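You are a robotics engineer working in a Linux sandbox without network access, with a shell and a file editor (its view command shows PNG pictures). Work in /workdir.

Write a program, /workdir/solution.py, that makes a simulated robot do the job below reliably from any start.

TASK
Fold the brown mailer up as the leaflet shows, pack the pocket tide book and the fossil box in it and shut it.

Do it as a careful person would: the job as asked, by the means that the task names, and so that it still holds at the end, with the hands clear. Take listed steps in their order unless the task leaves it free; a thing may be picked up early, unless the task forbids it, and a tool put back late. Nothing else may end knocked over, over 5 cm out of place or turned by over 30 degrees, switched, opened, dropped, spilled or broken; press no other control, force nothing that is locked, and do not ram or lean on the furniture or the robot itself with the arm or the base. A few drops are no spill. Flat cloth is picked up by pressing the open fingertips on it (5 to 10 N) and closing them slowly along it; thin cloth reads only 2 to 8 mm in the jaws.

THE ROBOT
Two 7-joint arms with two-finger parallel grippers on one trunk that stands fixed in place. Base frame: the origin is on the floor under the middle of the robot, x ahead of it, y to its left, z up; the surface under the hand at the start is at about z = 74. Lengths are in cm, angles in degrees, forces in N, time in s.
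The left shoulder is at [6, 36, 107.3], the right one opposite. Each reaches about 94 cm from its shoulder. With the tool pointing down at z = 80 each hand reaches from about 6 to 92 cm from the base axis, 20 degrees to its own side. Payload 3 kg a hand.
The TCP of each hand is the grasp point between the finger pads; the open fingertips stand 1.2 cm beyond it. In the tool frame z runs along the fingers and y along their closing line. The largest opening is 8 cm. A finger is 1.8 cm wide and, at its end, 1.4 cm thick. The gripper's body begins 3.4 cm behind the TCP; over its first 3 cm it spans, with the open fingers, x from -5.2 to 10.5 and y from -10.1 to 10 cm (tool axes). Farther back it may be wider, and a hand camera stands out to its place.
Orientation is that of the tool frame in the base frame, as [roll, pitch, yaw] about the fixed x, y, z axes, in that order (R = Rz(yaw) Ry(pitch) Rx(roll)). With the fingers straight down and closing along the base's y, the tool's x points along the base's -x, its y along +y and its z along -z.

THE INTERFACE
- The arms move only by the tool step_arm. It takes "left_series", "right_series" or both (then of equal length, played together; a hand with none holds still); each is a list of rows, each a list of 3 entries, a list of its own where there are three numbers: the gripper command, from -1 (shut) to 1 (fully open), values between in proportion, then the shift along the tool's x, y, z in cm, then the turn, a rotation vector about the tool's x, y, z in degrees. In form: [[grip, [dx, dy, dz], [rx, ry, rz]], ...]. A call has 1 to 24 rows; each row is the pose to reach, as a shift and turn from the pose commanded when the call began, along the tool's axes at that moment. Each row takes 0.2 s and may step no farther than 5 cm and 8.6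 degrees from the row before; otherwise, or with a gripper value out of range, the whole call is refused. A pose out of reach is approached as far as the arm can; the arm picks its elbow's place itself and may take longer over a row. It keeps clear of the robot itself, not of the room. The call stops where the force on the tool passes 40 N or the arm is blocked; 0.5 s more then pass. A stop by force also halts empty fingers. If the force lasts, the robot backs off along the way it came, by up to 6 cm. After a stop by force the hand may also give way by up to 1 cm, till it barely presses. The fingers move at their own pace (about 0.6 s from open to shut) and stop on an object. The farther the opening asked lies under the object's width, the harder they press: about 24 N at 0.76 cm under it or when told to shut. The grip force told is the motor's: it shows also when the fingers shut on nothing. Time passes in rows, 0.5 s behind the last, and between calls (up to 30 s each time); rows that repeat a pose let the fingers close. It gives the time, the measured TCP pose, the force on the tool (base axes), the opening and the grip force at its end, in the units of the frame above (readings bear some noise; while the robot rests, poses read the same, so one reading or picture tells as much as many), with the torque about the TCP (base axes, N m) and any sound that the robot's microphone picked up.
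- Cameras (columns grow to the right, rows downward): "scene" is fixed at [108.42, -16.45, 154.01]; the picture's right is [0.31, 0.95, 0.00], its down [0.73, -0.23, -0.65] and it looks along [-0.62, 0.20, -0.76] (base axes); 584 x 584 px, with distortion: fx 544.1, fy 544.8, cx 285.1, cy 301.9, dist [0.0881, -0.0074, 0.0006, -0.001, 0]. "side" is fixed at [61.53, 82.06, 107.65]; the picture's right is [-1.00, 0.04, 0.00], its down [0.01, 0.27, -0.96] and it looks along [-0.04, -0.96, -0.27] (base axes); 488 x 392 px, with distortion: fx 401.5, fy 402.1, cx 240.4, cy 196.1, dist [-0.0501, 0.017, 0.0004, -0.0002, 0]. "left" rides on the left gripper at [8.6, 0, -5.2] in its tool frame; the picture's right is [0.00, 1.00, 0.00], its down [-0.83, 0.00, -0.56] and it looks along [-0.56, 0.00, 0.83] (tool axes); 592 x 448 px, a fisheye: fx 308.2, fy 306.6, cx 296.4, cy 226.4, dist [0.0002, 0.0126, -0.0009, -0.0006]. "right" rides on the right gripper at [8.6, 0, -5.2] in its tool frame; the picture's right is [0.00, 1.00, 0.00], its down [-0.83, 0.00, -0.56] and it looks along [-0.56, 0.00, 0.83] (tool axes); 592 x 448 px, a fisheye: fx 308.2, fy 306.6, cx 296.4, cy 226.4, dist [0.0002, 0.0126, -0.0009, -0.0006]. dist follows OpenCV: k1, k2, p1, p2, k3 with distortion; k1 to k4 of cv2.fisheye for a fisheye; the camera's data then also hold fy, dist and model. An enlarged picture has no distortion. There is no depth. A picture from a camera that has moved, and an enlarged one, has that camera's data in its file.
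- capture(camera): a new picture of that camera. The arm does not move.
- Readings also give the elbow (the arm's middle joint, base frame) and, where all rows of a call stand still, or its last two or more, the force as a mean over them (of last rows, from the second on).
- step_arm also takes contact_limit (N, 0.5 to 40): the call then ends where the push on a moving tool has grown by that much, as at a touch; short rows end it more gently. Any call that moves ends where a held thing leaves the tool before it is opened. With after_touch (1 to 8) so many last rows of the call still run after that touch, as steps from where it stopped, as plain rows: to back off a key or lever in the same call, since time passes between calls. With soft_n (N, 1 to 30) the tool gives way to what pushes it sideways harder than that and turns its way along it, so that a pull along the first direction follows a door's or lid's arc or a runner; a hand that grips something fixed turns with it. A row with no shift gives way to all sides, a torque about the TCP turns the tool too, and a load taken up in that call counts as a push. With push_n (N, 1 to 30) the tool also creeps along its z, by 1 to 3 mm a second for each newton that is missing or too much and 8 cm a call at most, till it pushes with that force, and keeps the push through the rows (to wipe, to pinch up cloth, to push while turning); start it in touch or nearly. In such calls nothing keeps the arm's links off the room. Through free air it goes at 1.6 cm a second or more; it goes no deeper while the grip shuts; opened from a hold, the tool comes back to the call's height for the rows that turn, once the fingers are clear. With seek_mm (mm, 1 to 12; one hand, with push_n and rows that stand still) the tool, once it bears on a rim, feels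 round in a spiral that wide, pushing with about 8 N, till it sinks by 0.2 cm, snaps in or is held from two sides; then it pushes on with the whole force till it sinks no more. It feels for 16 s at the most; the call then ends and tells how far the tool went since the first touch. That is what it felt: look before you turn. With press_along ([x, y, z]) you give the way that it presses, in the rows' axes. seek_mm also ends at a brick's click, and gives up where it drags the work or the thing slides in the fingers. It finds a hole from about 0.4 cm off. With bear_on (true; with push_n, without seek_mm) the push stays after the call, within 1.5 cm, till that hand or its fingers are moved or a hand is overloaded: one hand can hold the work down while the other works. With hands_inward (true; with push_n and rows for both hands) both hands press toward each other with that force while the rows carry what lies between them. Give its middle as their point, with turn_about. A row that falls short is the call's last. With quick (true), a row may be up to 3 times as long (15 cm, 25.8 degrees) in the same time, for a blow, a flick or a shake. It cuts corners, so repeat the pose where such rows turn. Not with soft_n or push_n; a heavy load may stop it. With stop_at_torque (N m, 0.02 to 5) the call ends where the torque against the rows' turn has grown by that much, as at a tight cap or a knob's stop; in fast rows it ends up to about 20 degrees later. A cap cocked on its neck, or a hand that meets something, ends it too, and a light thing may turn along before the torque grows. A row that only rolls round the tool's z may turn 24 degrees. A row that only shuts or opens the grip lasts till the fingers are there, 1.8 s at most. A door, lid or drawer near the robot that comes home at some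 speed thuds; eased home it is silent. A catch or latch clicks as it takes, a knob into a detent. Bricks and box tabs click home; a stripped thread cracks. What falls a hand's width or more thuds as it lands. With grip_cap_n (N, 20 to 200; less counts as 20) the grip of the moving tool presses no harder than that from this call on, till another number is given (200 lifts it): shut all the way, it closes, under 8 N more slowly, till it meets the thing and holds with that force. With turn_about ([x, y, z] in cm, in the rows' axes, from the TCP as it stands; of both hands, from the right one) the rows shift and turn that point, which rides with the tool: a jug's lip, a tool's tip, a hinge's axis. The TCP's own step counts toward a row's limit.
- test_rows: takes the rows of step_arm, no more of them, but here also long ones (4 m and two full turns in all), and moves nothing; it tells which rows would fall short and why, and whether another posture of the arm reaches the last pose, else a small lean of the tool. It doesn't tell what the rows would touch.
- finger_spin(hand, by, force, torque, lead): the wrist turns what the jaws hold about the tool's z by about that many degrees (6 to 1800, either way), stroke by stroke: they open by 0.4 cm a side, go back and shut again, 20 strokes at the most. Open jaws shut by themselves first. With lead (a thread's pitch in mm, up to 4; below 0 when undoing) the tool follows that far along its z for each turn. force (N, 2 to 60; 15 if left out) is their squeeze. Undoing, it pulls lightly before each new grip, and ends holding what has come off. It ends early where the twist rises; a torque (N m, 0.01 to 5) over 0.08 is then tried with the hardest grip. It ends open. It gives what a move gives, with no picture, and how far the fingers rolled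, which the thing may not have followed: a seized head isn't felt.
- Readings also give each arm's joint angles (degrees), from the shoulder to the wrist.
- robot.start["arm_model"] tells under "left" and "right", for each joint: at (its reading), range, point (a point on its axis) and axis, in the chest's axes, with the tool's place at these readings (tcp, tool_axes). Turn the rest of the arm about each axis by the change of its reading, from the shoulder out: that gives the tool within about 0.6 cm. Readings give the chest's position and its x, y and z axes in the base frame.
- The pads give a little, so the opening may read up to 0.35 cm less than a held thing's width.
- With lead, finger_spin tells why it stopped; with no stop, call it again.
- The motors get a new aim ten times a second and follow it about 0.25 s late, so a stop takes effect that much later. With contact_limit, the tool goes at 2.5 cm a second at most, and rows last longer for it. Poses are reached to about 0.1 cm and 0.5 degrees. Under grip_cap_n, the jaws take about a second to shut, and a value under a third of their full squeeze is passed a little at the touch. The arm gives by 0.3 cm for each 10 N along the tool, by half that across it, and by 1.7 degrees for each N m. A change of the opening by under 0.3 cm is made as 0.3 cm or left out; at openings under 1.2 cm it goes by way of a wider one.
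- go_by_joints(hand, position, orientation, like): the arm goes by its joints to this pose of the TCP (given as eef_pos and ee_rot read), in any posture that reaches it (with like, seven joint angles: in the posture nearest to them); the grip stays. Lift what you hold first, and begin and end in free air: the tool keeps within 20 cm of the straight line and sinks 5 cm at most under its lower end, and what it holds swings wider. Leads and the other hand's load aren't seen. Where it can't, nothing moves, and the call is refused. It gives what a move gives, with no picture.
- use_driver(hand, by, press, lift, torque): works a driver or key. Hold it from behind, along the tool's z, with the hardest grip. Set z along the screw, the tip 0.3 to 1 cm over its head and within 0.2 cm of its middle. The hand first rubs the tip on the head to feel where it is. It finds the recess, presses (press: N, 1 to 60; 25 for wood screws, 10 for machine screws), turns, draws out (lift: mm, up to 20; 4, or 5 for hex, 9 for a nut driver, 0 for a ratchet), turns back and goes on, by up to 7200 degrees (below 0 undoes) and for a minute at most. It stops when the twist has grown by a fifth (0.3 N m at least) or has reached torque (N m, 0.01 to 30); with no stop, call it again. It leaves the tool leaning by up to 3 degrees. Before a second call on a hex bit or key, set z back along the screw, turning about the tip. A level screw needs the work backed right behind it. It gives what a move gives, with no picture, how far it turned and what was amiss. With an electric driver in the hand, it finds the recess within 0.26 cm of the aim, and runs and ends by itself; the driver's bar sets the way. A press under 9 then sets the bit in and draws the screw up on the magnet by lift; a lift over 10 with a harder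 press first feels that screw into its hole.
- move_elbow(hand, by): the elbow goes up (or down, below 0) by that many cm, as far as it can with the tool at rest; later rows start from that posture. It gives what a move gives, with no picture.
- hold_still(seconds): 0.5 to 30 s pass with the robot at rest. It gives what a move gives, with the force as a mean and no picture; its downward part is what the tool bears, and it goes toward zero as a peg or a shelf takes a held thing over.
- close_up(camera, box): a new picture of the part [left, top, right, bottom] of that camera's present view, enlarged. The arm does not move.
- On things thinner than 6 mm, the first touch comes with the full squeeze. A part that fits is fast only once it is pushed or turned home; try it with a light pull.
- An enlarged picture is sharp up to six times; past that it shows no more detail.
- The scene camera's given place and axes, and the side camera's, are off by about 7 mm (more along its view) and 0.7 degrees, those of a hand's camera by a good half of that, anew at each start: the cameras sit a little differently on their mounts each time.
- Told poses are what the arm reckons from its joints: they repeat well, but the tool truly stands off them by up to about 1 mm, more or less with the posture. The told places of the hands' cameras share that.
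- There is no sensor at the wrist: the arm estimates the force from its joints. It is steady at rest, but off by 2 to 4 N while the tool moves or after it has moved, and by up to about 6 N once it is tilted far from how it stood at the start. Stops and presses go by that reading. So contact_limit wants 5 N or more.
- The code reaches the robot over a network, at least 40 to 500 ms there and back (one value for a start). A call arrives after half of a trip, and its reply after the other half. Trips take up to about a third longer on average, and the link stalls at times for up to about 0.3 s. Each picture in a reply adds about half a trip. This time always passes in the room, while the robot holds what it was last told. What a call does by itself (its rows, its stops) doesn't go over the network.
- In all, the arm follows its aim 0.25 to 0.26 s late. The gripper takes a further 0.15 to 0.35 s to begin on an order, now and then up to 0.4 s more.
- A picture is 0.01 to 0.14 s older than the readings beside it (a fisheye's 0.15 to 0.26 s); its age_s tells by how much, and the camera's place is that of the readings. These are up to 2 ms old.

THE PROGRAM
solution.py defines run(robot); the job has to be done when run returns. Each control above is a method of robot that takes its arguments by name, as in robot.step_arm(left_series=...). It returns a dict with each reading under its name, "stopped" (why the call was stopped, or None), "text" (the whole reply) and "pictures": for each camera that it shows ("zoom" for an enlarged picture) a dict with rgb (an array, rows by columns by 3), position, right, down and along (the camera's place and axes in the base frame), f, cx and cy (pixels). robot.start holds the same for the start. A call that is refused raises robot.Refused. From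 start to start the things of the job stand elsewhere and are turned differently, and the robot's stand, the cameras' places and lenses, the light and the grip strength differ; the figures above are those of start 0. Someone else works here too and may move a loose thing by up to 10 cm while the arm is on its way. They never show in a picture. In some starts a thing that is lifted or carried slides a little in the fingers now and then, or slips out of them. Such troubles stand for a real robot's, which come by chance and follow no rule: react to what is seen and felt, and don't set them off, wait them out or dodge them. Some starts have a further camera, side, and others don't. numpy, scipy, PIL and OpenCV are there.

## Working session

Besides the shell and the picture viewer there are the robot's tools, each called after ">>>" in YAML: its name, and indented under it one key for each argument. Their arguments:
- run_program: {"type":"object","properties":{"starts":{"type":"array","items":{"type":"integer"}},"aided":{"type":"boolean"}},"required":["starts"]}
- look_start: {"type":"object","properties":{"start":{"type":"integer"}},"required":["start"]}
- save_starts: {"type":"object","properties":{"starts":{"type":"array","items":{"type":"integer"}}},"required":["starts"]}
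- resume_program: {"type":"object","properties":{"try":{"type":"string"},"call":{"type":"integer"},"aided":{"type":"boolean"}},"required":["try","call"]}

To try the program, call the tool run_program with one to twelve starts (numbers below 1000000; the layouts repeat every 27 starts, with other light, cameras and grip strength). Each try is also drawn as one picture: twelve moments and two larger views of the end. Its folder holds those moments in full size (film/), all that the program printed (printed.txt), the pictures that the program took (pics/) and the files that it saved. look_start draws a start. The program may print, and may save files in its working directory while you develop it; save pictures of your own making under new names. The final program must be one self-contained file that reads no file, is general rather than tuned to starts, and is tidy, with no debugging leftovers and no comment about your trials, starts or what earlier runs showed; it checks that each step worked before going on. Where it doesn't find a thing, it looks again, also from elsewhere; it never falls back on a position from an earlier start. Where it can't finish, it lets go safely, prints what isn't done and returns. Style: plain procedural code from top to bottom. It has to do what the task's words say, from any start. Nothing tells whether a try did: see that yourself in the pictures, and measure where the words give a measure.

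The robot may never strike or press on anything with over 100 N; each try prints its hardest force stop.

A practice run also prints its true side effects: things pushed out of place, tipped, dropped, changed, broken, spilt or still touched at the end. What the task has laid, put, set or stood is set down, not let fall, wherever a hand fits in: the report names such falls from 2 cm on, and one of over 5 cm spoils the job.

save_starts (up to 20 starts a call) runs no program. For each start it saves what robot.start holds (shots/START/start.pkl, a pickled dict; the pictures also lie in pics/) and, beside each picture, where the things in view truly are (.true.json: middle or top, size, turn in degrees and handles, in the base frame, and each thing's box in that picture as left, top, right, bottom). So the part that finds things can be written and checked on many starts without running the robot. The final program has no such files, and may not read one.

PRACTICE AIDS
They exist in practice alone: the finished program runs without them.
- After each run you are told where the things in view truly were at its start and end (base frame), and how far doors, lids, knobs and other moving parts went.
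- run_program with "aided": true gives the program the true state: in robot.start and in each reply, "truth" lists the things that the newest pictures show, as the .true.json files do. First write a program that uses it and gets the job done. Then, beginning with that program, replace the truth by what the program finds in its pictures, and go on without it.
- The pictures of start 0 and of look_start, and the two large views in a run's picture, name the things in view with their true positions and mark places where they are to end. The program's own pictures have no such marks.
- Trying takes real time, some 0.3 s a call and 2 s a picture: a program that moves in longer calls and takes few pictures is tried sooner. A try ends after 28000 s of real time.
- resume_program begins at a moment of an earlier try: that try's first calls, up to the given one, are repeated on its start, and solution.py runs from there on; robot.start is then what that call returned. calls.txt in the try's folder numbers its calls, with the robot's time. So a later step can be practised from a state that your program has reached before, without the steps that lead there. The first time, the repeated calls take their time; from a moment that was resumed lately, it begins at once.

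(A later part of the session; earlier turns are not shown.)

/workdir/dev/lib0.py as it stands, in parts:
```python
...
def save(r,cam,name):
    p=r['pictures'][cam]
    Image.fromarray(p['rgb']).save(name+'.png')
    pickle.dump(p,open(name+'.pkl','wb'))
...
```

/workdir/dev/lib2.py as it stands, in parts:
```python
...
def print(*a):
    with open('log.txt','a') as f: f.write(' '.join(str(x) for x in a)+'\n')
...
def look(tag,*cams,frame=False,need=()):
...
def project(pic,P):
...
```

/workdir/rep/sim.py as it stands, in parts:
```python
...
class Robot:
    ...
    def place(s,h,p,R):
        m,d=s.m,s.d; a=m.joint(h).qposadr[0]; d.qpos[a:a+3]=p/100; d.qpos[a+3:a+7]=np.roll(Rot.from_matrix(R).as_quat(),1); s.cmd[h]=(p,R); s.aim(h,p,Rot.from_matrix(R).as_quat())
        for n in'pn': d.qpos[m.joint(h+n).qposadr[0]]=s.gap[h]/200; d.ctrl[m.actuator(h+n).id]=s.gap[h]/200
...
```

View /workdir/tmp/m.png

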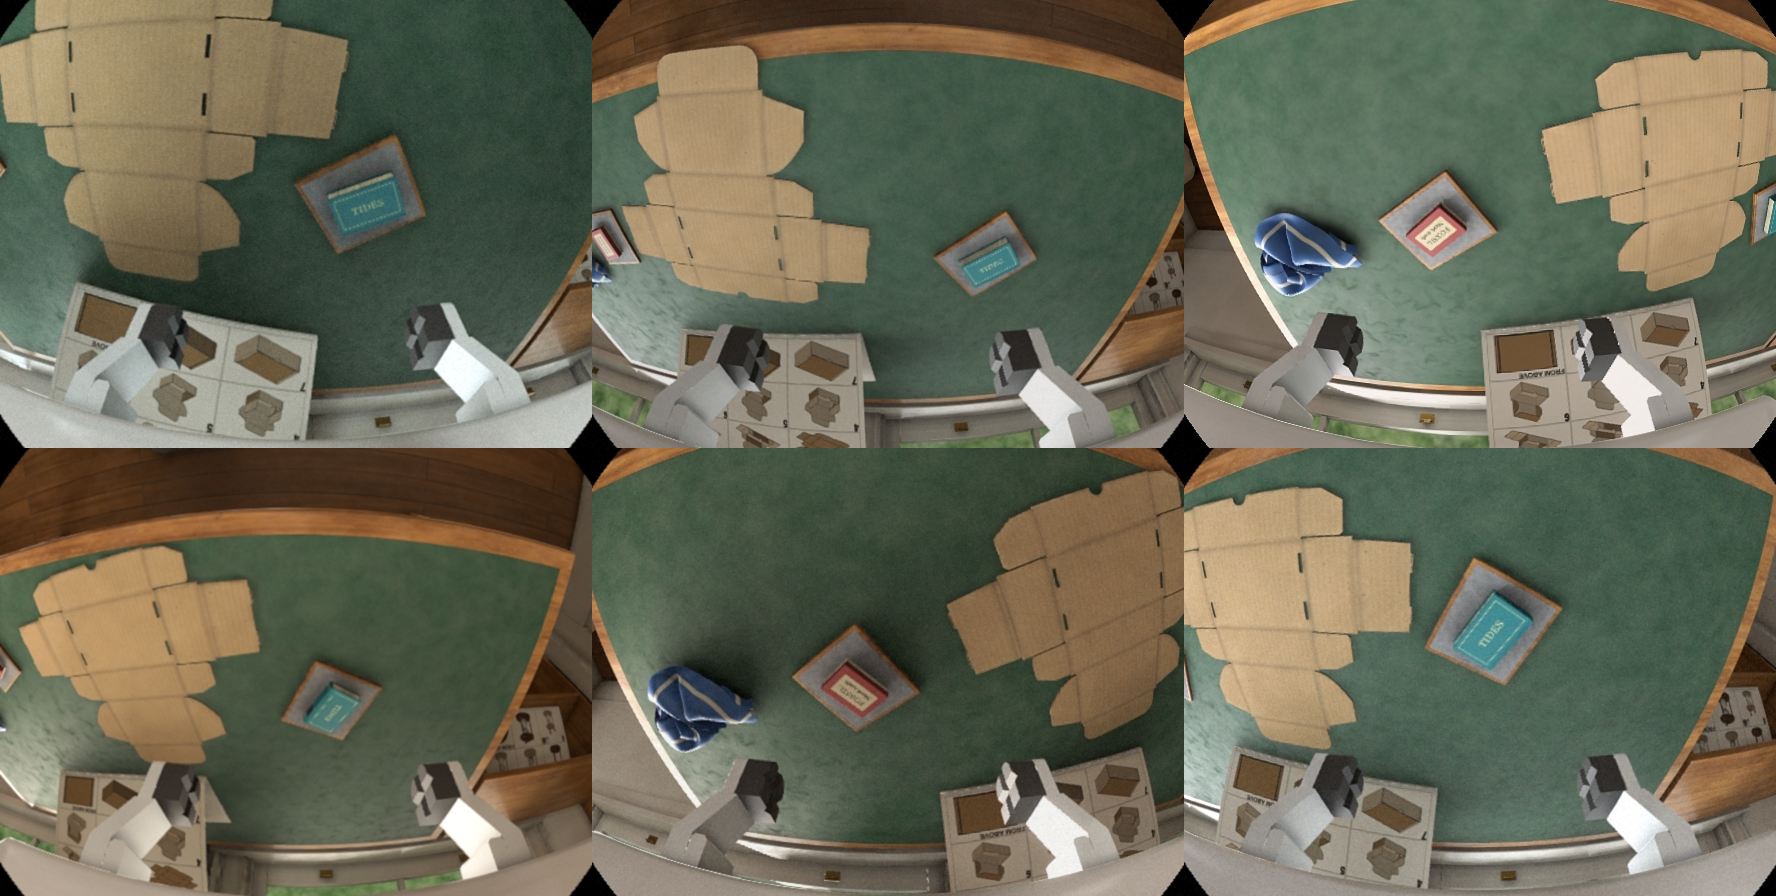

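```bash
cd /workdir; python3 - <<'E'
import pickle,json,numpy as np,glob
from scipy.spatial.transform import Rotation as Rot
np.set_printoptions(precision=2,suppress=True,linewidth=200)
for n in range(14):
    s=pickle.load(open(f'shots/{n}/start.pkl','rb')); T={}
    for f in glob.glob(f'shots/{n}/pics/*.true.json'):
        for t in json.load(open(f))['things']: T[t['name']+(str(t['centre'][1]>5) if t['name']=='loan board' else '')]=t
    o=[]
    for h in('left','right'):
        p=s['pictures'][h]; R=Rot.from_euler('xyz',s[h+'_ee_rot'],degrees=True).as_matrix()
        o+=[np.array(s[h+'_eef_pos']).round(0),(R.T@(np.array(p['position'])-s[h+'_eef_pos'])).round(1),(R.T@p['along']),p['rgb'].shape[:2],round(p['f']),p.get('model')]
    print(n,*o[:6],'|',o[6],o[7],*o[9:],np.array(s['chest position']),T['brown mailer']['size'],T['pocket tide book']['size'],T['fossil box']['size'],s['left_ee_rot'],s['right_ee_rot'])
print(sorted(k for k in T if 'brown' not in k)); print([k for k in s]); print(s['text'][:600] if 'text' in s else '')
E
```

```text
0 [57. 21. 99.] [ 8.6  0.  -5.2] [-0.56  0.    0.83] (448, 592) 308 fisheye | [ 58. -16. 103.] [ 8.7 -0.  -5.2] (448, 592) 308 fisheye [ -0.01   0.   107.29] [17.6, 11.3, 0.3] [7.6, 5.2, 1.7] [6.6, 4.8, 1.7] [180.0, 0.0, -180.0] [-180.0, 0.0, -179.9]
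1 [ 56.  11. 107.] [ 8.7  0.  -5.3] [-0.56 -0.    0.83] (448, 592) 308 fisheye | [ 47. -34. 101.] [ 8.6 -0.1 -5.2] (448, 592) 308 fisheye [  0.    -0.01 107.29] [17.6, 11.3, 0.3] [7.6, 5.2, 1.7] [6.6, 4.8, 1.7] [180.0, -0.1, -179.8] [180.0, 0.1, 180.0]
2 [ 53.  27. 105.] [ 8.7  0.  -5.3] [-0.56 -0.    0.83] (448, 592) 308 fisheye | [ 53. -21.  98.] [ 8.6  0.  -5.1] (448, 592) 308 fisheye [ -0.01   0.   107.29] [17.6, 11.3, 0.3] [7.6, 5.2, 1.7] [6.6, 4.8, 1.7] [180.0, 0.1, -179.9] [-179.9, -0.2, 179.8]
3 [ 54.  26. 103.] [ 8.7 -0.  -5.3] [-0.56  0.    0.83] (448, 592) 308 fisheye | [ 59. -15. 104.] [ 8.6  0.  -5.1] (448, 592) 308 fisheye [  0.01  -0.01 107.29] [17.6, 11.3, 0.3] [7.6, 5.2, 1.7] [6.6, 4.8, 1.7] [180.0, -0.1, 179.9] [180.0, 0.0, -180.0]
4 [ 54.  25. 103.] [ 8.7 -0.1 -5.3] [-0.56  0.    0.83] (448, 592) 308 fisheye | [ 56. -20.  98.] [ 8.6  0.1 -5.1] (448, 592) 308 fisheye [  0.01   0.   107.3 ] [17.6, 11.3, 0.3] [7.6, 5.2, 1.7] [6.6, 4.8, 1.7] [-179.9, 0.0, -179.9] [179.9, -0.1, -179.9]
5 [50. 37. 99.] [ 8.6  0.  -5.3] [-0.56 -0.    0.83] (448, 592) 308 fisheye | [ 61. -16. 103.] [ 8.7 -0.  -5.1] (448, 592) 308 fisheye [ -0.01  -0.   107.29] [17.6, 11.3, 0.3] [7.6, 5.2, 1.7] [6.6, 4.8, 1.7] [-179.9, 0.0, -179.7] [-179.8, 0.0, -180.0]
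6 [ 51.  13. 106.] [ 8.6  0.  -5.2] [-0.56 -0.    0.83] (448, 592) 308 fisheye | [ 57. -26.  99.] [ 8.7  0.  -5.1] (448, 592) 308 fisheye [  0.01   0.01 107.3 ] [17.6, 11.3, 0.3] [7.6, 5.2, 1.7] [6.6, 4.8, 1.7] [180.0, 0.0, -179.9] [180.0, 0.0, -180.0]
7 [ 49.  38. 105.] [ 8.6 -0.1 -5.3] [-0.56 -0.    0.83] (448, 592) 308 fisheye | [ 65. -21. 102.] [ 8.7 -0.  -5.2] (448, 592) 308 fisheye [ -0.01  -0.02 107.29] [17.6, 11.3, 0.3] [7.6, 5.2, 1.7] [6.6, 4.8, 1.7] [179.9, -0.1, -180.0] [-180.0, 0.0, 180.0]
8 [ 45.  41. 107.] [ 8.6  0.  -5.3] [-0.56  0.    0.83] (448, 592) 308 fisheye | [61. -4. 97.] [ 8.7  0.  -5.2] (448, 592) 308 fisheye [  0.    0.  107.3] [17.6, 11.3, 0.3] [7.6, 5.2, 1.7] [6.6, 4.8, 1.7] [180.0, 0.0, -180.0] [180.0, 0.1, -179.9]
9 [48. 29. 99.] [ 8.6  0.  -5.2] [-0.56 -0.    0.83] (448, 592) 308 fisheye | [ 57. -15. 100.] [ 8.6 -0.  -5.2] (448, 592) 308 fisheye [ -0.01  -0.01 107.29] [17.6, 11.3, 0.3] [7.6, 5.2, 1.7] [6.6, 4.8, 1.7] [-180.0, 0.0, 179.9] [-180.0, 0.0, 180.0]
10 [48. 20. 99.] [ 8.7 -0.1 -5.3] [-0.56  0.    0.83] (448, 592) 308 fisheye | [ 38. -63.  99.] [ 8.6  0.1 -5.1] (448, 592) 308 fisheye [  0.01   0.   107.3 ] [17.6, 11.3, 0.3] [7.6, 5.2, 1.7] [6.6, 4.8, 1.7] [-180.0, 0.0, 180.0] [180.0, 0.0, 180.0]
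11 [ 56.  40. 106.] [ 8.7  0.  -5.3] [-0.56 -0.    0.83] (448, 592) 308 fisheye | [ 62. -19. 108.] [ 8.6 -0.  -5.2] (448, 592) 308 fisheye [  0.01  -0.01 107.3 ] [17.6, 11.3, 0.3] [7.6, 5.2, 1.7] [6.6, 4.8, 1.7] [180.0, 0.1, 180.0] [180.0, 0.0, -180.0]
12 [ 51.  34. 100.] [ 8.6 -0.  -5.2] [-0.56 -0.    0.83] (448, 592) 308 fisheye | [ 56. -21. 104.] [ 8.6  0.  -5.2] (448, 592) 308 fisheye [  0.    -0.01 107.31] [17.6, 11.3, 0.3] [7.6, 5.2, 1.7] [6.6, 4.8, 1.7] [180.0, 0.1, -180.0] [180.0, 0.0, -179.9]
13 [54. 29. 98.] [ 8.7 -0.  -5.2] [-0.56 -0.    0.83] (448, 592) 308 fisheye | [ 48.  -8. 101.] [ 8.7  0.1 -5.2] (448, 592) 308 fisheye [ -0.01   0.   107.29] [17.6, 11.3, 0.3] [7.6, 5.2, 1.7] [6.6, 4.8, 1.7] [180.0, 0.0, -179.9] [180.0, 0.0, -179.8]
['fossil box', 'loan boardTrue', 'pocket tide book']
['stopped', 'text', 'clock', 'left_eef_pos', 'left_ee_rot', 'left_wrist_force', 'left_moment', 'left_finger_gap', 'left_grasp_force', 'left_joint angles', 'left_elbow', 'right_eef_pos', 'right_ee_rot', 'right_wrist_force', 'right_moment', 'right_finger_gap', 'right_grasp_force', 'right_joint angles', 'right_elbow', 'chest position', 'chest axes', 'pictures', 'arm_model']
clock: 0.0
left_eef_pos: [54.26, 28.57, 98.15]
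left_ee_rot: [180.0, 0.0, -179.9]
left_wrist_force: [0.1, 0.0, -0.1]
left_moment: [0.01, 0.0, -0.01]
left_finger_gap: 8.01
left_grasp_force: 0.1
left_joint angles: [5.0, -3.1, 3.8, 136.6, 0.3, 46.5, 8.7]
left_elbow: [12.42, 34.91, 139.32]
right_eef_pos: [47.85, -7.79, 100.94]
right_ee_rot: [180.0, 0.0, -179.8]
right_wrist_force: [0.0, 0.1, 0.0]
right_moment: [0.0, 0.0, 0.0]
right_finger_gap: 8.01
right_grasp_force: 0.0
right_joint angles: [29.5, -3.0, 4.5, 131.9, 0.3, 51.2, 33.6]
right_elbow: [11.39, -32.22, 139.29]
chest position: [-0.01, 0.0, 10
```

```bash
cd /workdir; python3 - <<'E'
import pickle,json,numpy as np,glob,sys,cv2
sys.path.insert(0,'dev'); from cam import project
np.set_printoptions(precision=2,suppress=True,linewidth=200)
def R(y): a=np.radians(y); return np.array([[np.cos(a),-np.sin(a),0],[np.sin(a),np.cos(a),0],[0,0,1]])
for n in range(14):
    s=pickle.load(open(f'shots/{n}/start.pkl','rb')); T={}
    for f in glob.glob(f'shots/{n}/pics/*.true.json'):
        for t in json.load(open(f))['things']: T[t['name']]=t
    o=''
    for h in('left','right'):
        p=s['pictures'][h]; I=np.log(cv2.GaussianBlur(p['rgb'].astype(np.float32),(0,0),1)+8); F=np.stack([I[...,0]-I[...,1],I[...,1]-I[...,2],I[...,1]],-1)
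        def st(name,a,b,z):
            t=T[name]; g=np.array([(u,v,z) for u in np.linspace(-a,a,15) for v in np.linspace(-b,b,15)]); x=project(p,g@R(t['yaw']).T+t['centre']).round().astype(int)
            x=x[(x[:,0]>=0)&(x[:,0]<592)&(x[:,1]>=0)&(x[:,1]<300)]
            return np.median(F[x[:,1],x[:,0]],0) if len(x)>50 else None
        G=F[60:280,100:500].reshape(-1,3); G=G[G[:,0]<-0.12]
        o+=f"| card {st('brown mailer',7,10,0)} desk {np.median(G,0)} item {st('pocket tide book',3,2.2,.85) if h=='left' else st('fossil box',3.1,2.2,.85)} "
    print(n,o)
E
```

```text
0 | card [0.12 0.29 4.98] desk [-0.27  0.19  4.35] item [-0.56 -0.01  4.7 ] | card [0.17 0.32 4.92] desk [-0.19  0.2   4.64] item [0.29 0.17 4.81] 
1 | card [0.16 0.31 4.99] desk [-0.24  0.22  4.33] item [-0.61  0.01  4.65] | card [0.15 0.3  5.13] desk [-0.25  0.21  4.79] item [0.13 0.13 5.16] 
2 | card [0.17 0.28 4.77] desk [-0.25  0.19  4.15] item [-0.67 -0.03  4.53] | card [0.19 0.28 4.86] desk [-0.23  0.19  4.47] item [0.17 0.11 4.81] 
3 | card [0.15 0.26 5.06] desk [-0.24  0.19  4.57] item [-0.52 -0.01  4.91] | card [0.18 0.29 4.9 ] desk [-0.2   0.19  4.51] item [0.3  0.13 4.81] 
4 | card [0.2  0.32 5.01] desk [-0.19  0.23  4.33] item [-0.6   0.04  4.67] | card [0.23 0.34 4.98] desk [-0.15  0.24  4.58] item [0.25 0.2  4.89] 
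5 | card [0.16 0.27 5.24] desk [-0.23  0.19  4.63] item [-0.49 -0.01  5.07] | card [0.17 0.27 5.12] desk [-0.22  0.18  4.78] item [0.19 0.11 5.06] 
6 | card [0.17 0.33 5.09] desk [-0.21  0.23  4.51] item [-0.41  0.03  4.92] | card [0.17 0.35 4.91] desk [-0.2   0.23  4.58] item [0.21 0.17 4.83] 
7 | card [0.21 0.36 5.05] desk [-0.18  0.26  4.5 ] item [-0.4   0.06  4.87] | card [0.17 0.34 5.  ] desk [-0.23  0.24  4.6 ] item [0.2  0.2  4.87] 
8 | card [0.22 0.32 4.86] desk [-0.17  0.22  4.24] item [-0.33  0.03  4.6 ] | card [0.19 0.34 4.92] desk [-0.2   0.22  4.61] item [0.19 0.17 4.91] 
9 | card [0.24 0.34 4.8 ] desk [-0.17  0.25  4.35] item [-0.54  0.04  4.71] | card [0.23 0.33 4.71] desk [-0.18  0.23  4.34] item [0.37 0.17 4.54] 
10 | card [0.15 0.26 5.  ] desk [-0.24  0.17  4.45] item [-0.39 -0.03  4.77] | card None desk [-0.22  0.15  4.74] item None 
11 | card [0.19 0.31 5.11] desk [-0.21  0.25  4.5 ] item [-0.54  0.03  4.87] | card [0.13 0.26 5.27] desk [-0.28  0.19  4.87] item [0.24 0.15 5.05] 
12 | card [0.15 0.25 5.18] desk [-0.24  0.17  4.64] item [-0.61 -0.04  5.01] | card [0.12 0.22 5.16] desk [-0.26  0.12  4.84] item [0.16 0.07 5.16] 
13 | card [0.19 0.35 4.79] desk [-0.22  0.26  4.21] item [-0.53  0.05  4.64] | card [0.19 0.36 4.81] desk [-0.2   0.24  4.59] item [0.21 0.23 4.73] 
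```

```bash
mkdir -p /workdir/src; cd /workdir; cat > src/10_model.py <<'E'
"""Fold the mailer as the leaflet shows, pack the tide book and the fossil box, and shut it.

Lengths are in cm, angles in degrees, forces in N. Motions are laid out in the mailer's own
frame: the origin is on the desk under the middle of its floor, u runs to the right, v toward
the lid and z up. A pose is (position, rotation matrix, finger gap).
"""
import cv2
import numpy as np
from scipy import ndimage
from scipy.spatial.transform import Rotation

DESK = 74.0
HALF = 0.13  # half the thickness of the card
HANDS = ('left', 'right')
SIGN = {'left': -1, 'right': 1}
OTHER = {'left': 'right', 'right': 'left'}
U, V, Z = np.eye(3)


class Setback(Exception):
    """A step did not go as planned; it may be tried again after a new look."""


def sin(angle):
    return np.sin(np.radians(angle))


def cos(angle):
    return np.cos(np.radians(angle))


def turn(axis, angle):
    return Rotation.from_rotvec(np.asarray(axis, float) * angle, degrees=True).as_matrix()


def unit(vectors):
    return vectors / np.linalg.norm(vectors, axis=-1, keepdims=True).clip(1e-9)


# ------------------------------------------------------------------ the shape of the mailer

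def symmetric(*corners):
    return list(corners) + [(-u, v) for u, v in corners[::-1]]


# name: (parent, a point of the crease, direction away from the crease, outline when flat)
PANELS = {
    'floor': (None, (0, 5.65), (0, -1), symmetric((8.8, -5.65), (8.8, 5.65))),
    'front': ('floor', (0, -5.65), (0, -1), symmetric((8.4, -11.35), (8.4, -5.65))),
    'back': ('floor', (0, 5.65), (0, 1), symmetric((8.4, 5.65), (8.4, 11.5))),
    'lid': ('back', (0, 11.5), (0, 1), symmetric((7.6, 11.5), (7.6, 22.35))),
    'tuck': ('lid', (0, 22.35), (0, 1),
             symmetric((7.1, 22.35), (7.1, 25.35), (6.82, 26.4), (6.05, 27.17), (5, 27.45))),
}
EAR = [(8.4, 5.85), (13.5, 5.85), (13.5, 9.6), (11.1, 11), (8.4, 11)]
for _hand, _s in SIGN.items():
    for _name, _parent, _outline in (
            ('outer', 'floor', [(8.8, -5.72), (14.65, -5.72), (14.65, 5.72), (8.8, 5.72)]),
            ('top', _hand + ' outer', [(14.65, -5.3), (15.35, -5.3), (15.35, 5.3), (14.65, 5.3)]),
            ('inner', _hand + ' top', [(15.35, -5.3), (21.05, -5), (21.05, 5), (15.35, 5.3)]),
            ('front ear', 'front', [(u, -v) for u, v in EAR]),
            ('back ear', 'back', EAR),
            ('wing', 'lid', [(7.55, 11.7), (8.3, 11.75), (9.2, 12.2), (10.9, 13.7), (12.58, 16.2),
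                             (12.58, 19.8), (7.55, 21.55)])):
        PANELS[f'{_hand} {_name}'] = (_parent, (_s * _outline[0][0], 0), (_s, 0),
                                      [(_s * u, v) for u, v in _outline])


def panel_frames(state):
    """Rotations and offsets that take each panel from the flat blank to its folded place.

    The angle of 'floor' is the tilt of the whole mailer about its back crease.
    """
    frames = {None: (np.eye(3), np.zeros(3))}
    for name, (parent, point, out, _) in PANELS.items():
        R, t = frames[parent]
        crease = np.array([*point, HALF])
        fold = turn((out[1], -out[0], 0), state[name])
        frames[name] = R @ fold, t + R @ (crease - fold @ crease)
    return frames


def on_panel(name, state, point):
    R, t = panel_frames(state)[name]
    return t + R @ np.asarray(point, float)


def panel_sides(outline):
    """Start, end and outward normal of each side of a convex outline."""
    a = np.array([(u, v, HALF) for u, v in outline])
    b = np.roll(a, -1, axis=0)
    out = unit(np.cross(b - a, Z))
    return a, b, out * np.sign(out[0] @ (a[0] - a.mean(0)))


def sample_panels():
    """Points along the panels' edges and over their faces: rows of point, direction, panel."""
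    edges, faces = [], []
    for index, (_, _, _, outline) in enumerate(PANELS.values()):
        a, b, out = panel_sides(outline)
        for start, end, normal in zip(a, b, out):
            count = int(np.linalg.norm(end - start) / 0.95)
            edges += [(*start + (end - start) * (k + 0.5) / count, *normal, index)
                      for k in range(count)]
        us, vs = (np.linspace(low + 0.35, high - 0.35, int((high - low) / 1.6) + 1)
                  for low, high in zip(a.min(0)[:2], a.max(0)[:2]))
        faces += [(u, v, HALF, *Z, index) for u in us for v in vs
                  if (np.sum(((u, v, HALF) - a) * out, axis=1) < -0.3).all()]
    return np.array(edges), np.array(faces)


SIDES = [panel_sides(panel[3]) for panel in PANELS.values()]
EDGES, FACES = sample_panels()


def room_frames(state):
    """The panels' rotations and offsets in the robot's base frame, as two arrays."""
    frames = panel_frames(state)
    R, t = (np.array([frames[name][k] for name in PANELS]) for k in (0, 1))
    yaw = turn(Z, state['yaw'])
    return yaw @ R, t @ yaw.T + (state['x'], state['y'], DESK)


def placed(samples, frames):
    """Points, directions and face normals of samples in the base frame."""
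    R, t = (part[samples[:, 6].astype(int)] for part in frames)
    return (np.einsum('nij,nj->ni', R, samples[:, :3]) + t,
            np.einsum('nij,nj->ni', R, samples[:, 3:6]), R[:, :, 2])


def hit_distances(frames, eye, rays):
    """How far each ray from the eye goes till it meets each panel (inf where it misses)."""
    distances = []
    for R, t, (corners, _, out) in zip(*frames, SIDES):
        start, way = (eye - t) @ R, rays @ R
        far = (HALF - start[2]) / (way[:, 2] + 1e-12)
        inside = ((start + far[:, None] * way) @ out.T < np.sum(corners * out, axis=1)).all(1)
        distances.append(np.where(inside & (far > 0), far, np.inf))
    return np.array(distances)


# What is known of the mailer (its place and crease angles) and of how each hand camera sits
# on its mount (a shift and a turn in the camera's axes).
MOUNT = {hand: [(hand, k) for k in range(6)] for hand in HANDS}
box = dict.fromkeys(['x', 'y', 'yaw', *PANELS, *MOUNT['left'], *MOUNT['right']], 0.0)
E
cat > src/20_vision.py <<'E'


# ------------------------------------------------------------------ seeing

def prepare(hand, picture):
    """A hand camera's picture as redness, yellowness and brightness, with the desk's tint fixed."""
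    logs = np.log(cv2.GaussianBlur(np.asarray(picture['rgb'], np.float32), (0, 0), 0.8) + 8)
    tones = np.dstack([logs[..., 0] - logs[..., 1], logs[..., 1] - logs[..., 2], logs[..., 1]])
    green = (tones[..., 0] < -0.1) & (tones[..., 1] > 0.08)
    if green.mean() > 0.05:
        tones[..., :2] -= np.median(tones[green][:, :2], axis=0) - (-0.22, 0.2)
    return {'hand': hand, 'tones': tones, 'picture': picture}


def is_card(tones):
    return (tones[..., 0] > 0.04) & (tones[..., 0] < 0.34) & (tones[..., 1] > 0.16)


def is_desk(tones):
    return (tones[..., 0] < -0.08) & (tones[..., 0] > -0.42) & (tones[..., 1] > 0.09)


def camera(view, state):
    """The place of a view's camera and its right, down and forward axes as rows."""
    picture = view['picture']
    axes = np.array([picture[key] for key in ('right', 'down', 'along')], float)
    error = np.array([state[key] for key in MOUNT[view['hand']]])
    return picture['position'] + error[:3] @ axes, turn(error[3:], 1) @ axes


def tones_at(view, state, points):
    """What the view shows at points of the base frame; zero outside the picture."""
    eye, axes = camera(view, state)
    picture = view['picture']
    x, y, z = axes @ (points.reshape(-1, 3) - eye).T
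    radius = np.hypot(x, y) + 1e-9
    angle = np.arctan2(radius, z)
    scale = angle * np.polyval([*picture['dist'][::-1], 1], angle ** 2) / radius
    shape = (len(points), -1)
    columns = (picture['cx'] + picture['f'] * scale * x).reshape(shape).astype(np.float32)
    rows = (picture['cy'] + picture['fy'] * scale * y).reshape(shape).astype(np.float32)
    return cv2.remap(view['tones'], columns, rows, cv2.INTER_LINEAR).reshape(points.shape)


def visible_edges(view, state):
    """The edge samples that should show in a view: samples, points, ways across and along."""
    frames = room_frames(state)
    eye = camera(view, state)[0]
    points, out, normal = placed(EDGES, frames)
    along = np.cross(normal, out)
    rays = unit(points - eye)
    across = unit(np.cross(along, rays))
    facing = np.sum(across * out, axis=1)
    across *= np.sign(facing)[:, None]
    depth = np.linalg.norm(points - eye, axis=1)
    hidden = hit_distances(frames, eye, unit(points - 0.05 * across - eye)).min(0) < depth - 0.5
    beyond = hit_distances(frames, eye, unit(points + 0.3 * across - eye))
    alike = np.abs(np.sum(frames[0][beyond.argmin(0), :, 2] * normal, axis=1)) > cos(25)
    blends = (beyond.min(0) < depth - 0.9) | (alike & (beyond.min(0) < depth + 0.9))
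    keep = ~hidden & ~blends & (np.abs(facing) > 0.12)
    points = points + across * HALF * np.abs(np.sum(across * normal, axis=1))[:, None]
    return EDGES[keep], points[keep], across[keep], along[keep]


def find_edges(view, state, reach):
    """For each visible edge sample: how far off the picture's edge lies, and how clear it is."""
    samples, points, across, along = visible_edges(view, state)
    if not len(samples):
        return samples, across, np.zeros(0), np.zeros(0)
    steps = 0.07 * np.arange(-int(reach / 0.07) - 3, int(reach / 0.07) + 4)
    lines = points[:, None] + steps[:, None] * across[:, None]
    tones = np.mean([tones_at(view, state, lines + shift * along[:, None])
                     for shift in (-0.3, -0.1, 0.1, 0.3)], axis=0)
    inner, outer = tones[:, 1:-5], tones[:, 5:-1]
    drop = inner - outer
    strength = 3 * drop[..., 0].clip(0) + 2 * np.abs(drop[..., 1]) + 1.5 * np.abs(drop[..., 2])
    strength *= is_card(tones[:, :-6]) & (outer[..., 2] > 2.6)
    offsets = steps[3:-3]
    best = (strength * np.exp(-0.5 * (offsets / reach) ** 2)).argmax(1)
    return samples, across, offsets[best], (strength[np.arange(len(best)), best] / 0.5).clip(0, 1)


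def refine(views, state, doubt, reaches=(1.0, 0.6, 0.4, 0.3)):
    """Fit the values named in doubt (name: how far off it may be) to the edges in the views."""
    names, sigma = list(doubt), np.array(list(doubt.values()), float)
    state, change = dict(state), np.zeros(len(doubt))
    for reach in reaches:
        trials = [state] + [{**state, name: state[name] + 0.05} for name in names]
        frames = [room_frames(trial) for trial in trials]
        slopes, offsets, weights = [], [], []
        for view in views:
            samples, across, offset, clear = find_edges(view, state, reach)
            cameras = [camera(view, trial) for trial in trials]
            seen = np.array([(placed(samples, frame)[0] - eye) @ axes.T
                             for frame, (eye, axes) in zip(frames, cameras)])
            slopes.append(np.sum((seen[1:] - seen[0]) * (across @ cameras[0][1].T), 2).T / 0.05)
            offsets.append(offset)
            weights.append(clear ** 2)
        J, offset, weight = (np.concatenate(part) for part in (slopes, offsets, weights))
        step = np.zeros(len(names))
        for scale in (reach, reach / 2, reach / 3, reach / 3):
            w = weight / (1 + ((offset - J @ step) / scale) ** 2) ** 2 / 0.2 ** 2
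            step = np.linalg.solve(J.T @ (J * w[:, None]) + np.diag(sigma ** -2),
                                   J.T @ (w * offset) - change / sigma ** 2)
        change += step
        state.update({name: state[name] + amount for name, amount in zip(names, step)})
    return state


def agreement(views, state):
    """How well the views bear out a state: a score to compare by, and the share of edges seen."""
    faces = placed(FACES, room_frames(state))[0]
    clear = np.concatenate([find_edges(view, state, 0.22)[3] for view in views])
    bare = sum(is_desk(tones_at(view, state, faces)).sum() for view in views)
    return np.sum(clear - 0.3) - 1.5 * bare, np.sum(clear > 0.4) / max(len(clear), 1)


def search(views, state, span, turns):
    """Try places within span of the state's, at these turns, for the most card under the faces."""
    shifts = np.arange(-span, span + 1, 1.5)
    shifts = np.array([(x, y, 0) for x in shifts for y in shifts])
    best, most = state, -np.inf
    for yaw in state['yaw'] + np.asarray(turns, float):
        points = shifts[:, None] + placed(FACES[::2], room_frames({**state, 'yaw': yaw}))[0]
        tones = [tones_at(view, state, points) for view in views]
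        score = sum(is_card(part).sum(1) - is_desk(part).sum(1) for part in tones)
        if score.max() > most:
            most, (x, y, _) = score.max(), shifts[score.argmax()]
            best = {**state, 'x': state['x'] + x, 'y': state['y'] + y, 'yaw': yaw}
    return refine(views, best, {'x': 3, 'y': 3, 'yaw': 8}, (2.0, 1.5, 1.0, 0.6))
E
cat > dev/v0.py <<'E'
import pickle,json,glob,sys,time
exec(open('/workdir/src/10_model.py').read()+open('/workdir/src/20_vision.py').read())
print(len(EDGES),len(FACES))
for n in range(14):
    s=pickle.load(open(f'/workdir/shots/{n}/start.pkl','rb')); T={}
    for f in glob.glob(f'/workdir/shots/{n}/pics/*.true.json'):
        for t in json.load(open(f))['things']: T[t['name']]=t
    views=[prepare(h,s['pictures'][h]) for h in HANDS]; t0=time.time()
    st=search(views,{**box,'x':60,'y':0},24,np.arange(-180,180,8)); t1=time.time()
    d={'x':2,'y':2,'yaw':5}; d.update({k:0.4 if k[1]<3 else 0.4 for h in HANDS for k in MOUNT[h]})
    st=refine(views,st,d); m=T['brown mailer']
    print(n,np.round([st['x']-m['centre'][0],st['y']-m['centre'][1],(st['yaw']-m['yaw']+180)%360-180],2),np.round(agreement(views,st),2),np.round([st[k] for h in HANDS for k in MOUNT[h]],2),f'{t1-t0:.1f} {time.time()-t1:.1f}')
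E
python3 dev/v0.py
```

```text
536 498
0 [ 0.03 -0.15 -0.24] [142.47   0.79] [-0.36  0.05  0.42 -0.19  0.09  0.07  0.36 -0.38  0.08  0.05  0.01  0.19] 1.3 0.0
1 [-0.7 -0.1 -0.4] [191.52   0.97] [-0.37 -0.56  0.39 -0.11  0.16 -0.18  0.37 -0.03  0.5   0.11 -0.1   0.06] 1.2 0.0
2 [-0.16  0.34  0.28] [183.68   0.94] [-0.28 -0.12  0.86  0.26 -0.03 -0.23  0.28 -0.37 -0.11  0.17 -0.2   0.44] 1.1 0.0
3 [-0.34 -0.27  0.07] [193.22   0.97] [-0.32 -0.49  0.75 -0.25  0.17  0.19  0.31 -0.44  0.67 -0.28  0.24  0.05] 1.1 0.0
4 [-0.09 -0.03 -0.07] [138.82   0.78] [-0.57 -0.52  0.59 -0.16  0.05 -0.09  0.56 -0.33  0.69 -0.08  0.12  0.08] 1.1 0.0
5 [-0.16 -0.27  0.13] [166.63   0.88] [-0.69 -0.15  0.5   0.1  -0.   -0.12  0.69 -0.4   0.31 -0.2  -0.02  0.14] 1.1 0.0
6 [-0.45 -0.39 -0.11] [191.12   0.96] [-0.4  -0.26  1.22 -0.08 -0.12  0.09  0.38 -0.3  -0.36 -0.21 -0.22 -0.  ] 1.1 0.0
7 [-0.28 -0.11 -0.15] [151.55   0.83] [-0.64 -0.27  0.41 -0.16  0.29  0.19  0.66 -0.37  0.54 -0.16  0.22 -0.05] 1.1 0.0
8 [-0.09 -0.26 -0.02] [133.04   0.76] [-0.5  -0.11  0.04 -0.03  0.26  0.02  0.53 -0.26  0.5  -0.16  0.18  0.03] 1.0 0.0
9 [-0.28 -0.23  0.24] [170.99   0.89] [-0.28 -0.21  0.43  0.05 -0.12 -0.16  0.28 -0.32  0.36 -0.31  0.33  0.31] 1.1 0.0
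10 [-0.29 -0.19  0.46] [112.28   0.69] [-0.14 -0.26  0.61 -0.45 -0.08 -0.06  0.13 -0.09 -0.08 -0.13 -0.2   0.1 ] 1.1 0.0
11 [ 0.11 -0.04 -0.42] [168.88   0.89] [-0.73 -0.18  0.64 -0.12 -0.12  0.27  0.7  -0.31  0.1  -0.16 -0.17 -0.3 ] 1.0 0.0
12 [-0.29 -0.34  0.27] [146.9    0.81] [-0.14 -0.23  0.4  -0.06 -0.33 -0.03  0.14 -0.23  0.27  0.2  -0.   -0.17] 1.1 0.0
13 [-0.61 -0.15 -0.01] [177.67   0.92] [-0.22 -0.38 -0.26 -0.39  0.11  0.04  0.23 -0.42  1.49 -0.09  0.28 -0.11] 1.1 0.0
```

```bash
cd /workdir; cat > dev/v1.py <<'E'
import pickle,json,glob,sys,time,collections
exec(open('/workdir/src/10_model.py').read()+open('/workdir/src/20_vision.py').read())
res=collections.defaultdict(list); names=list(PANELS)
for n in range(14):
    s=pickle.load(open(f'/workdir/shots/{n}/start.pkl','rb')); T={}
    for f in glob.glob(f'/workdir/shots/{n}/pics/*.true.json'):
        for t in json.load(open(f))['things']: T[t['name']]=t
    m=T['brown mailer']
    for h in HANDS:
        v=prepare(h,s['pictures'][h]); st=refine([v],{**box,'x':m['centre'][0],'y':m['centre'][1],'yaw':m['yaw']},{'x':1,'y':1,'yaw':1})
        S,a,o,c=find_edges(v,st,0.6)
        for q,oo,cc in zip(S,o,c):
            if cc>0.8: res[(names[int(q[6])],round(q[3],1),round(q[4],1))].append(oo)
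for k in sorted(res):
    if len(res[k])>15: print(k,len(res[k]),np.round([np.median(res[k]),np.std(res[k])],2))
E
python3 dev/v1.py
```

```text
('front', np.float64(0.0), np.float64(-1.0)) 328 [0.14 0.24]
('left back ear', np.float64(-1.0), np.float64(-0.0)) 75 [0.07 0.14]
('left back ear', np.float64(-0.5), np.float64(0.9)) 54 [0.14 0.17]
('left back ear', np.float64(-0.0), np.float64(1.0)) 54 [0.14 0.17]
('left front ear', np.float64(-1.0), np.float64(0.0)) 68 [0.07 0.16]
('left front ear', np.float64(-0.5), np.float64(-0.9)) 42 [0.14 0.2 ]
('left front ear', np.float64(0.0), np.float64(-1.0)) 40 [0.21 0.15]
('left inner', np.float64(-1.0), np.float64(-0.0)) 191 [0.   0.16]
('left inner', np.float64(-0.1), np.float64(-1.0)) 115 [0.07 0.17]
('left inner', np.float64(-0.1), np.float64(1.0)) 139 [0.   0.12]
('left outer', np.float64(-0.0), np.float64(-1.0)) 24 [0.11 0.23]
('left outer', np.float64(-0.0), np.float64(1.0)) 23 [0.   0.19]
('left wing', np.float64(-1.0), np.float64(-0.0)) 81 [0.07 0.18]
('left wing', np.float64(-0.8), np.float64(-0.6)) 79 [0.  0.2]
('left wing', np.float64(-0.7), np.float64(-0.7)) 53 [0.07 0.21]
('left wing', np.float64(-0.4), np.float64(-0.9)) 26 [-0.07  0.23]
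('left wing', np.float64(-0.3), np.float64(0.9)) 134 [0.14 0.19]
('lid', np.float64(-1.0), np.float64(0.0)) 17 [0.07 0.21]
('lid', np.float64(1.0), np.float64(0.0)) 19 [0.14 0.13]
('right back ear', np.float64(0.0), np.float64(1.0)) 56 [0.14 0.18]
('right back ear', np.float64(0.5), np.float64(0.9)) 56 [0.14 0.21]
('right back ear', np.float64(1.0), np.float64(0.0)) 84 [0.14 0.2 ]
('right front ear', np.float64(-0.0), np.float64(-1.0)) 36 [0.21 0.15]
('right front ear', np.float64(0.5), np.float64(-0.9)) 38 [0.28 0.28]
('right front ear', np.float64(1.0), np.float64(-0.0)) 66 [0.11 0.24]
('right inner', np.float64(0.1), np.float64(-1.0)) 144 [0.07 0.2 ]
('right inner', np.float64(0.1), np.float64(1.0)) 163 [0.07 0.21]
('right inner', np.float64(1.0), np.float64(0.0)) 253 [0.07 0.25]
('right outer', np.float64(0.0), np.float64(-1.0)) 24 [0.07 0.2 ]
('right outer', np.float64(0.0), np.float64(1.0)) 28 [0.  0.2]
('right wing', np.float64(0.3), np.float64(0.9)) 131 [0.14 0.19]
('right wing', np.float64(0.4), np.float64(-0.9)) 23 [0.   0.15]
('right wing', np.float64(0.7), np.float64(-0.7)) 55 [0.07 0.16]
('right wing', np.float64(0.8), np.float64(-0.6)) 84 [0.07 0.16]
('right wing', np.float64(1.0), np.float64(0.0)) 84 [0.07 0.18]
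('tuck', np.float64(-1.0), np.float64(0.0)) 82 [0.07 0.18]
('tuck', np.float64(-1.0), np.float64(0.3)) 28 [0.11 0.16]
('tuck', np.float64(-0.7), np.float64(0.7)) 28 [0.21 0.23]
('tuck', np.float64(-0.3), np.float64(1.0)) 26 [0.14 0.19]
('tuck', np.float64(0.0), np.float64(1.0)) 272 [0.14 0.2 ]
('tuck', np.float64(0.3), np.float64(1.0)) 26 [0.14 0.2 ]
('tuck', np.float64(0.7), np.float64(0.7)) 26 [0.14 0.16]
('tuck', np.float64(1.0), np.float64(0.0)) 79 [0.14 0.19]
('tuck', np.float64(1.0), np.float64(0.3)) 27 [0.14 0.19]
```

```bash
cd /workdir; python3 - <<'E'
s=open('src/20_vision.py').read()
s=s.replace("""    points = points + across * HALF * np.abs(np.sum(across * normal, axis=1))[:, None]
""","""    glare = 0.0025 * depth  # bright card looks a little wider than it is
    points = points + across * (glare + HALF * np.abs(np.sum(across * normal, axis=1)))[:, None]
""")
open('src/20_vision.py','w').write(s)
E
python3 dev/v0.py | cut -c1-130
cat > dev/v2.py <<'E'
import pickle,json,glob,sys,time
exec(open('/workdir/src/10_model.py').read()+open('/workdir/src/20_vision.py').read())
from PIL import Image
sys.path.insert(0,'/workdir/dev'); from cam import project
ims=[]
for n in range(14):
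    s=pickle.load(open(f'/workdir/shots/{n}/start.pkl','rb'))
    if 'side' in s['pictures']: ims.append((n,s['pictures']['side']['rgb']))
print([n for n,_ in ims])
W=Image.new('RGB',(488*3,392*2))
for i,(n,im) in enumerate(ims[:6]): W.paste(Image.fromarray(im).resize((488,392)),(i%3*488,i//3*392))
W.save('/workdir/tmp/m.png')
E
python3 dev/v2.py
```

```text
536 498
0 [ 0.06 -0.1  -0.29] [145.1   0.8] [-0.19  0.14  0.26 -0.19  0.14  0.14  0.2  -0.28 -0.05  0.05 -0.11  0.08] 1.0 0.0
1 [-0.42 -0.09 -0.4 ] [190.68   0.97] [-0.2  -0.45  0.26  0.08  0.2  -0.08  0.2   0.03  0.36  0.24 -0.14 -0.05] 0.9 0.0
2 [-0.06  0.35  0.3 ] [182.29   0.93] [-0.1   0.02  0.64  0.28  0.   -0.18  0.09 -0.31 -0.21  0.24 -0.31  0.34] 0.9 0.0
3 [-0.21 -0.32  0.08] [194.16   0.96] [-0.13 -0.37  0.58 -0.22  0.28  0.27  0.13 -0.34  0.5  -0.17  0.16  0.02] 1.0 0.0
4 [-0.06 -0.07 -0.05] [139.84   0.78] [-0.35 -0.4   0.43 -0.21  0.19  0.03  0.35 -0.23  0.54 -0.07  0.04  0.02] 1.0 0.0
5 [-0.02 -0.25  0.15] [166.85   0.88] [-0.44 -0.1   0.34  0.17  0.1  -0.04  0.45 -0.21  0.11 -0.21 -0.08  0.08] 1.0 0.0
6 [-0.35 -0.42 -0.08] [190.8    0.96] [-0.21 -0.16  1.01 -0.04  0.01  0.18  0.19 -0.17 -0.5  -0.18 -0.3  -0.06] 1.1 0.0
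7 [-0.18 -0.05 -0.2 ] [151.45   0.83] [-0.31 -0.16  0.15 -0.13  0.39  0.21  0.33 -0.22  0.43 -0.14  0.04 -0.09] 1.0 0.0
8 [-0.01 -0.25 -0.06] [132.51   0.76] [-0.3  -0.   -0.22  0.01  0.32  0.05  0.33 -0.15  0.45 -0.11  0.03 -0.04] 1.1 0.0
9 [-0.16 -0.19  0.26] [171.43   0.9 ] [-0.08 -0.14  0.26  0.11 -0.04 -0.09  0.08 -0.16  0.19 -0.3   0.26  0.25] 1.0 0.0
10 [-0.05 -0.09  0.72] [108.18   0.67] [ 0.11 -0.12  0.45 -0.39 -0.11  0.12 -0.12 -0.13 -0.07  0.08 -0.15 -0.06] 1.0 0.0
11 [ 0.15  0.02 -0.4 ] [168.49   0.89] [-0.44 -0.04  0.41 -0.17 -0.06  0.37  0.45 -0.2  -0.06 -0.16 -0.32 -0.44] 1.0 0.0
12 [-0.25 -0.36  0.3 ] [147.41   0.82] [ 0.12 -0.15  0.23 -0.09 -0.21  0.07 -0.12 -0.08  0.1   0.16 -0.1  -0.26] 1.0 0.0
13 [-0.52 -0.14 -0.02] [180.16   0.93] [-0.06 -0.26 -0.4  -0.37  0.18  0.09  0.07 -0.34  1.32 -0.04  0.18 -0.18] 1.1 0.0
[0, 1, 2, 3, 4, 5, 6, 7, 8, 9, 10, 11, 12, 13]
```

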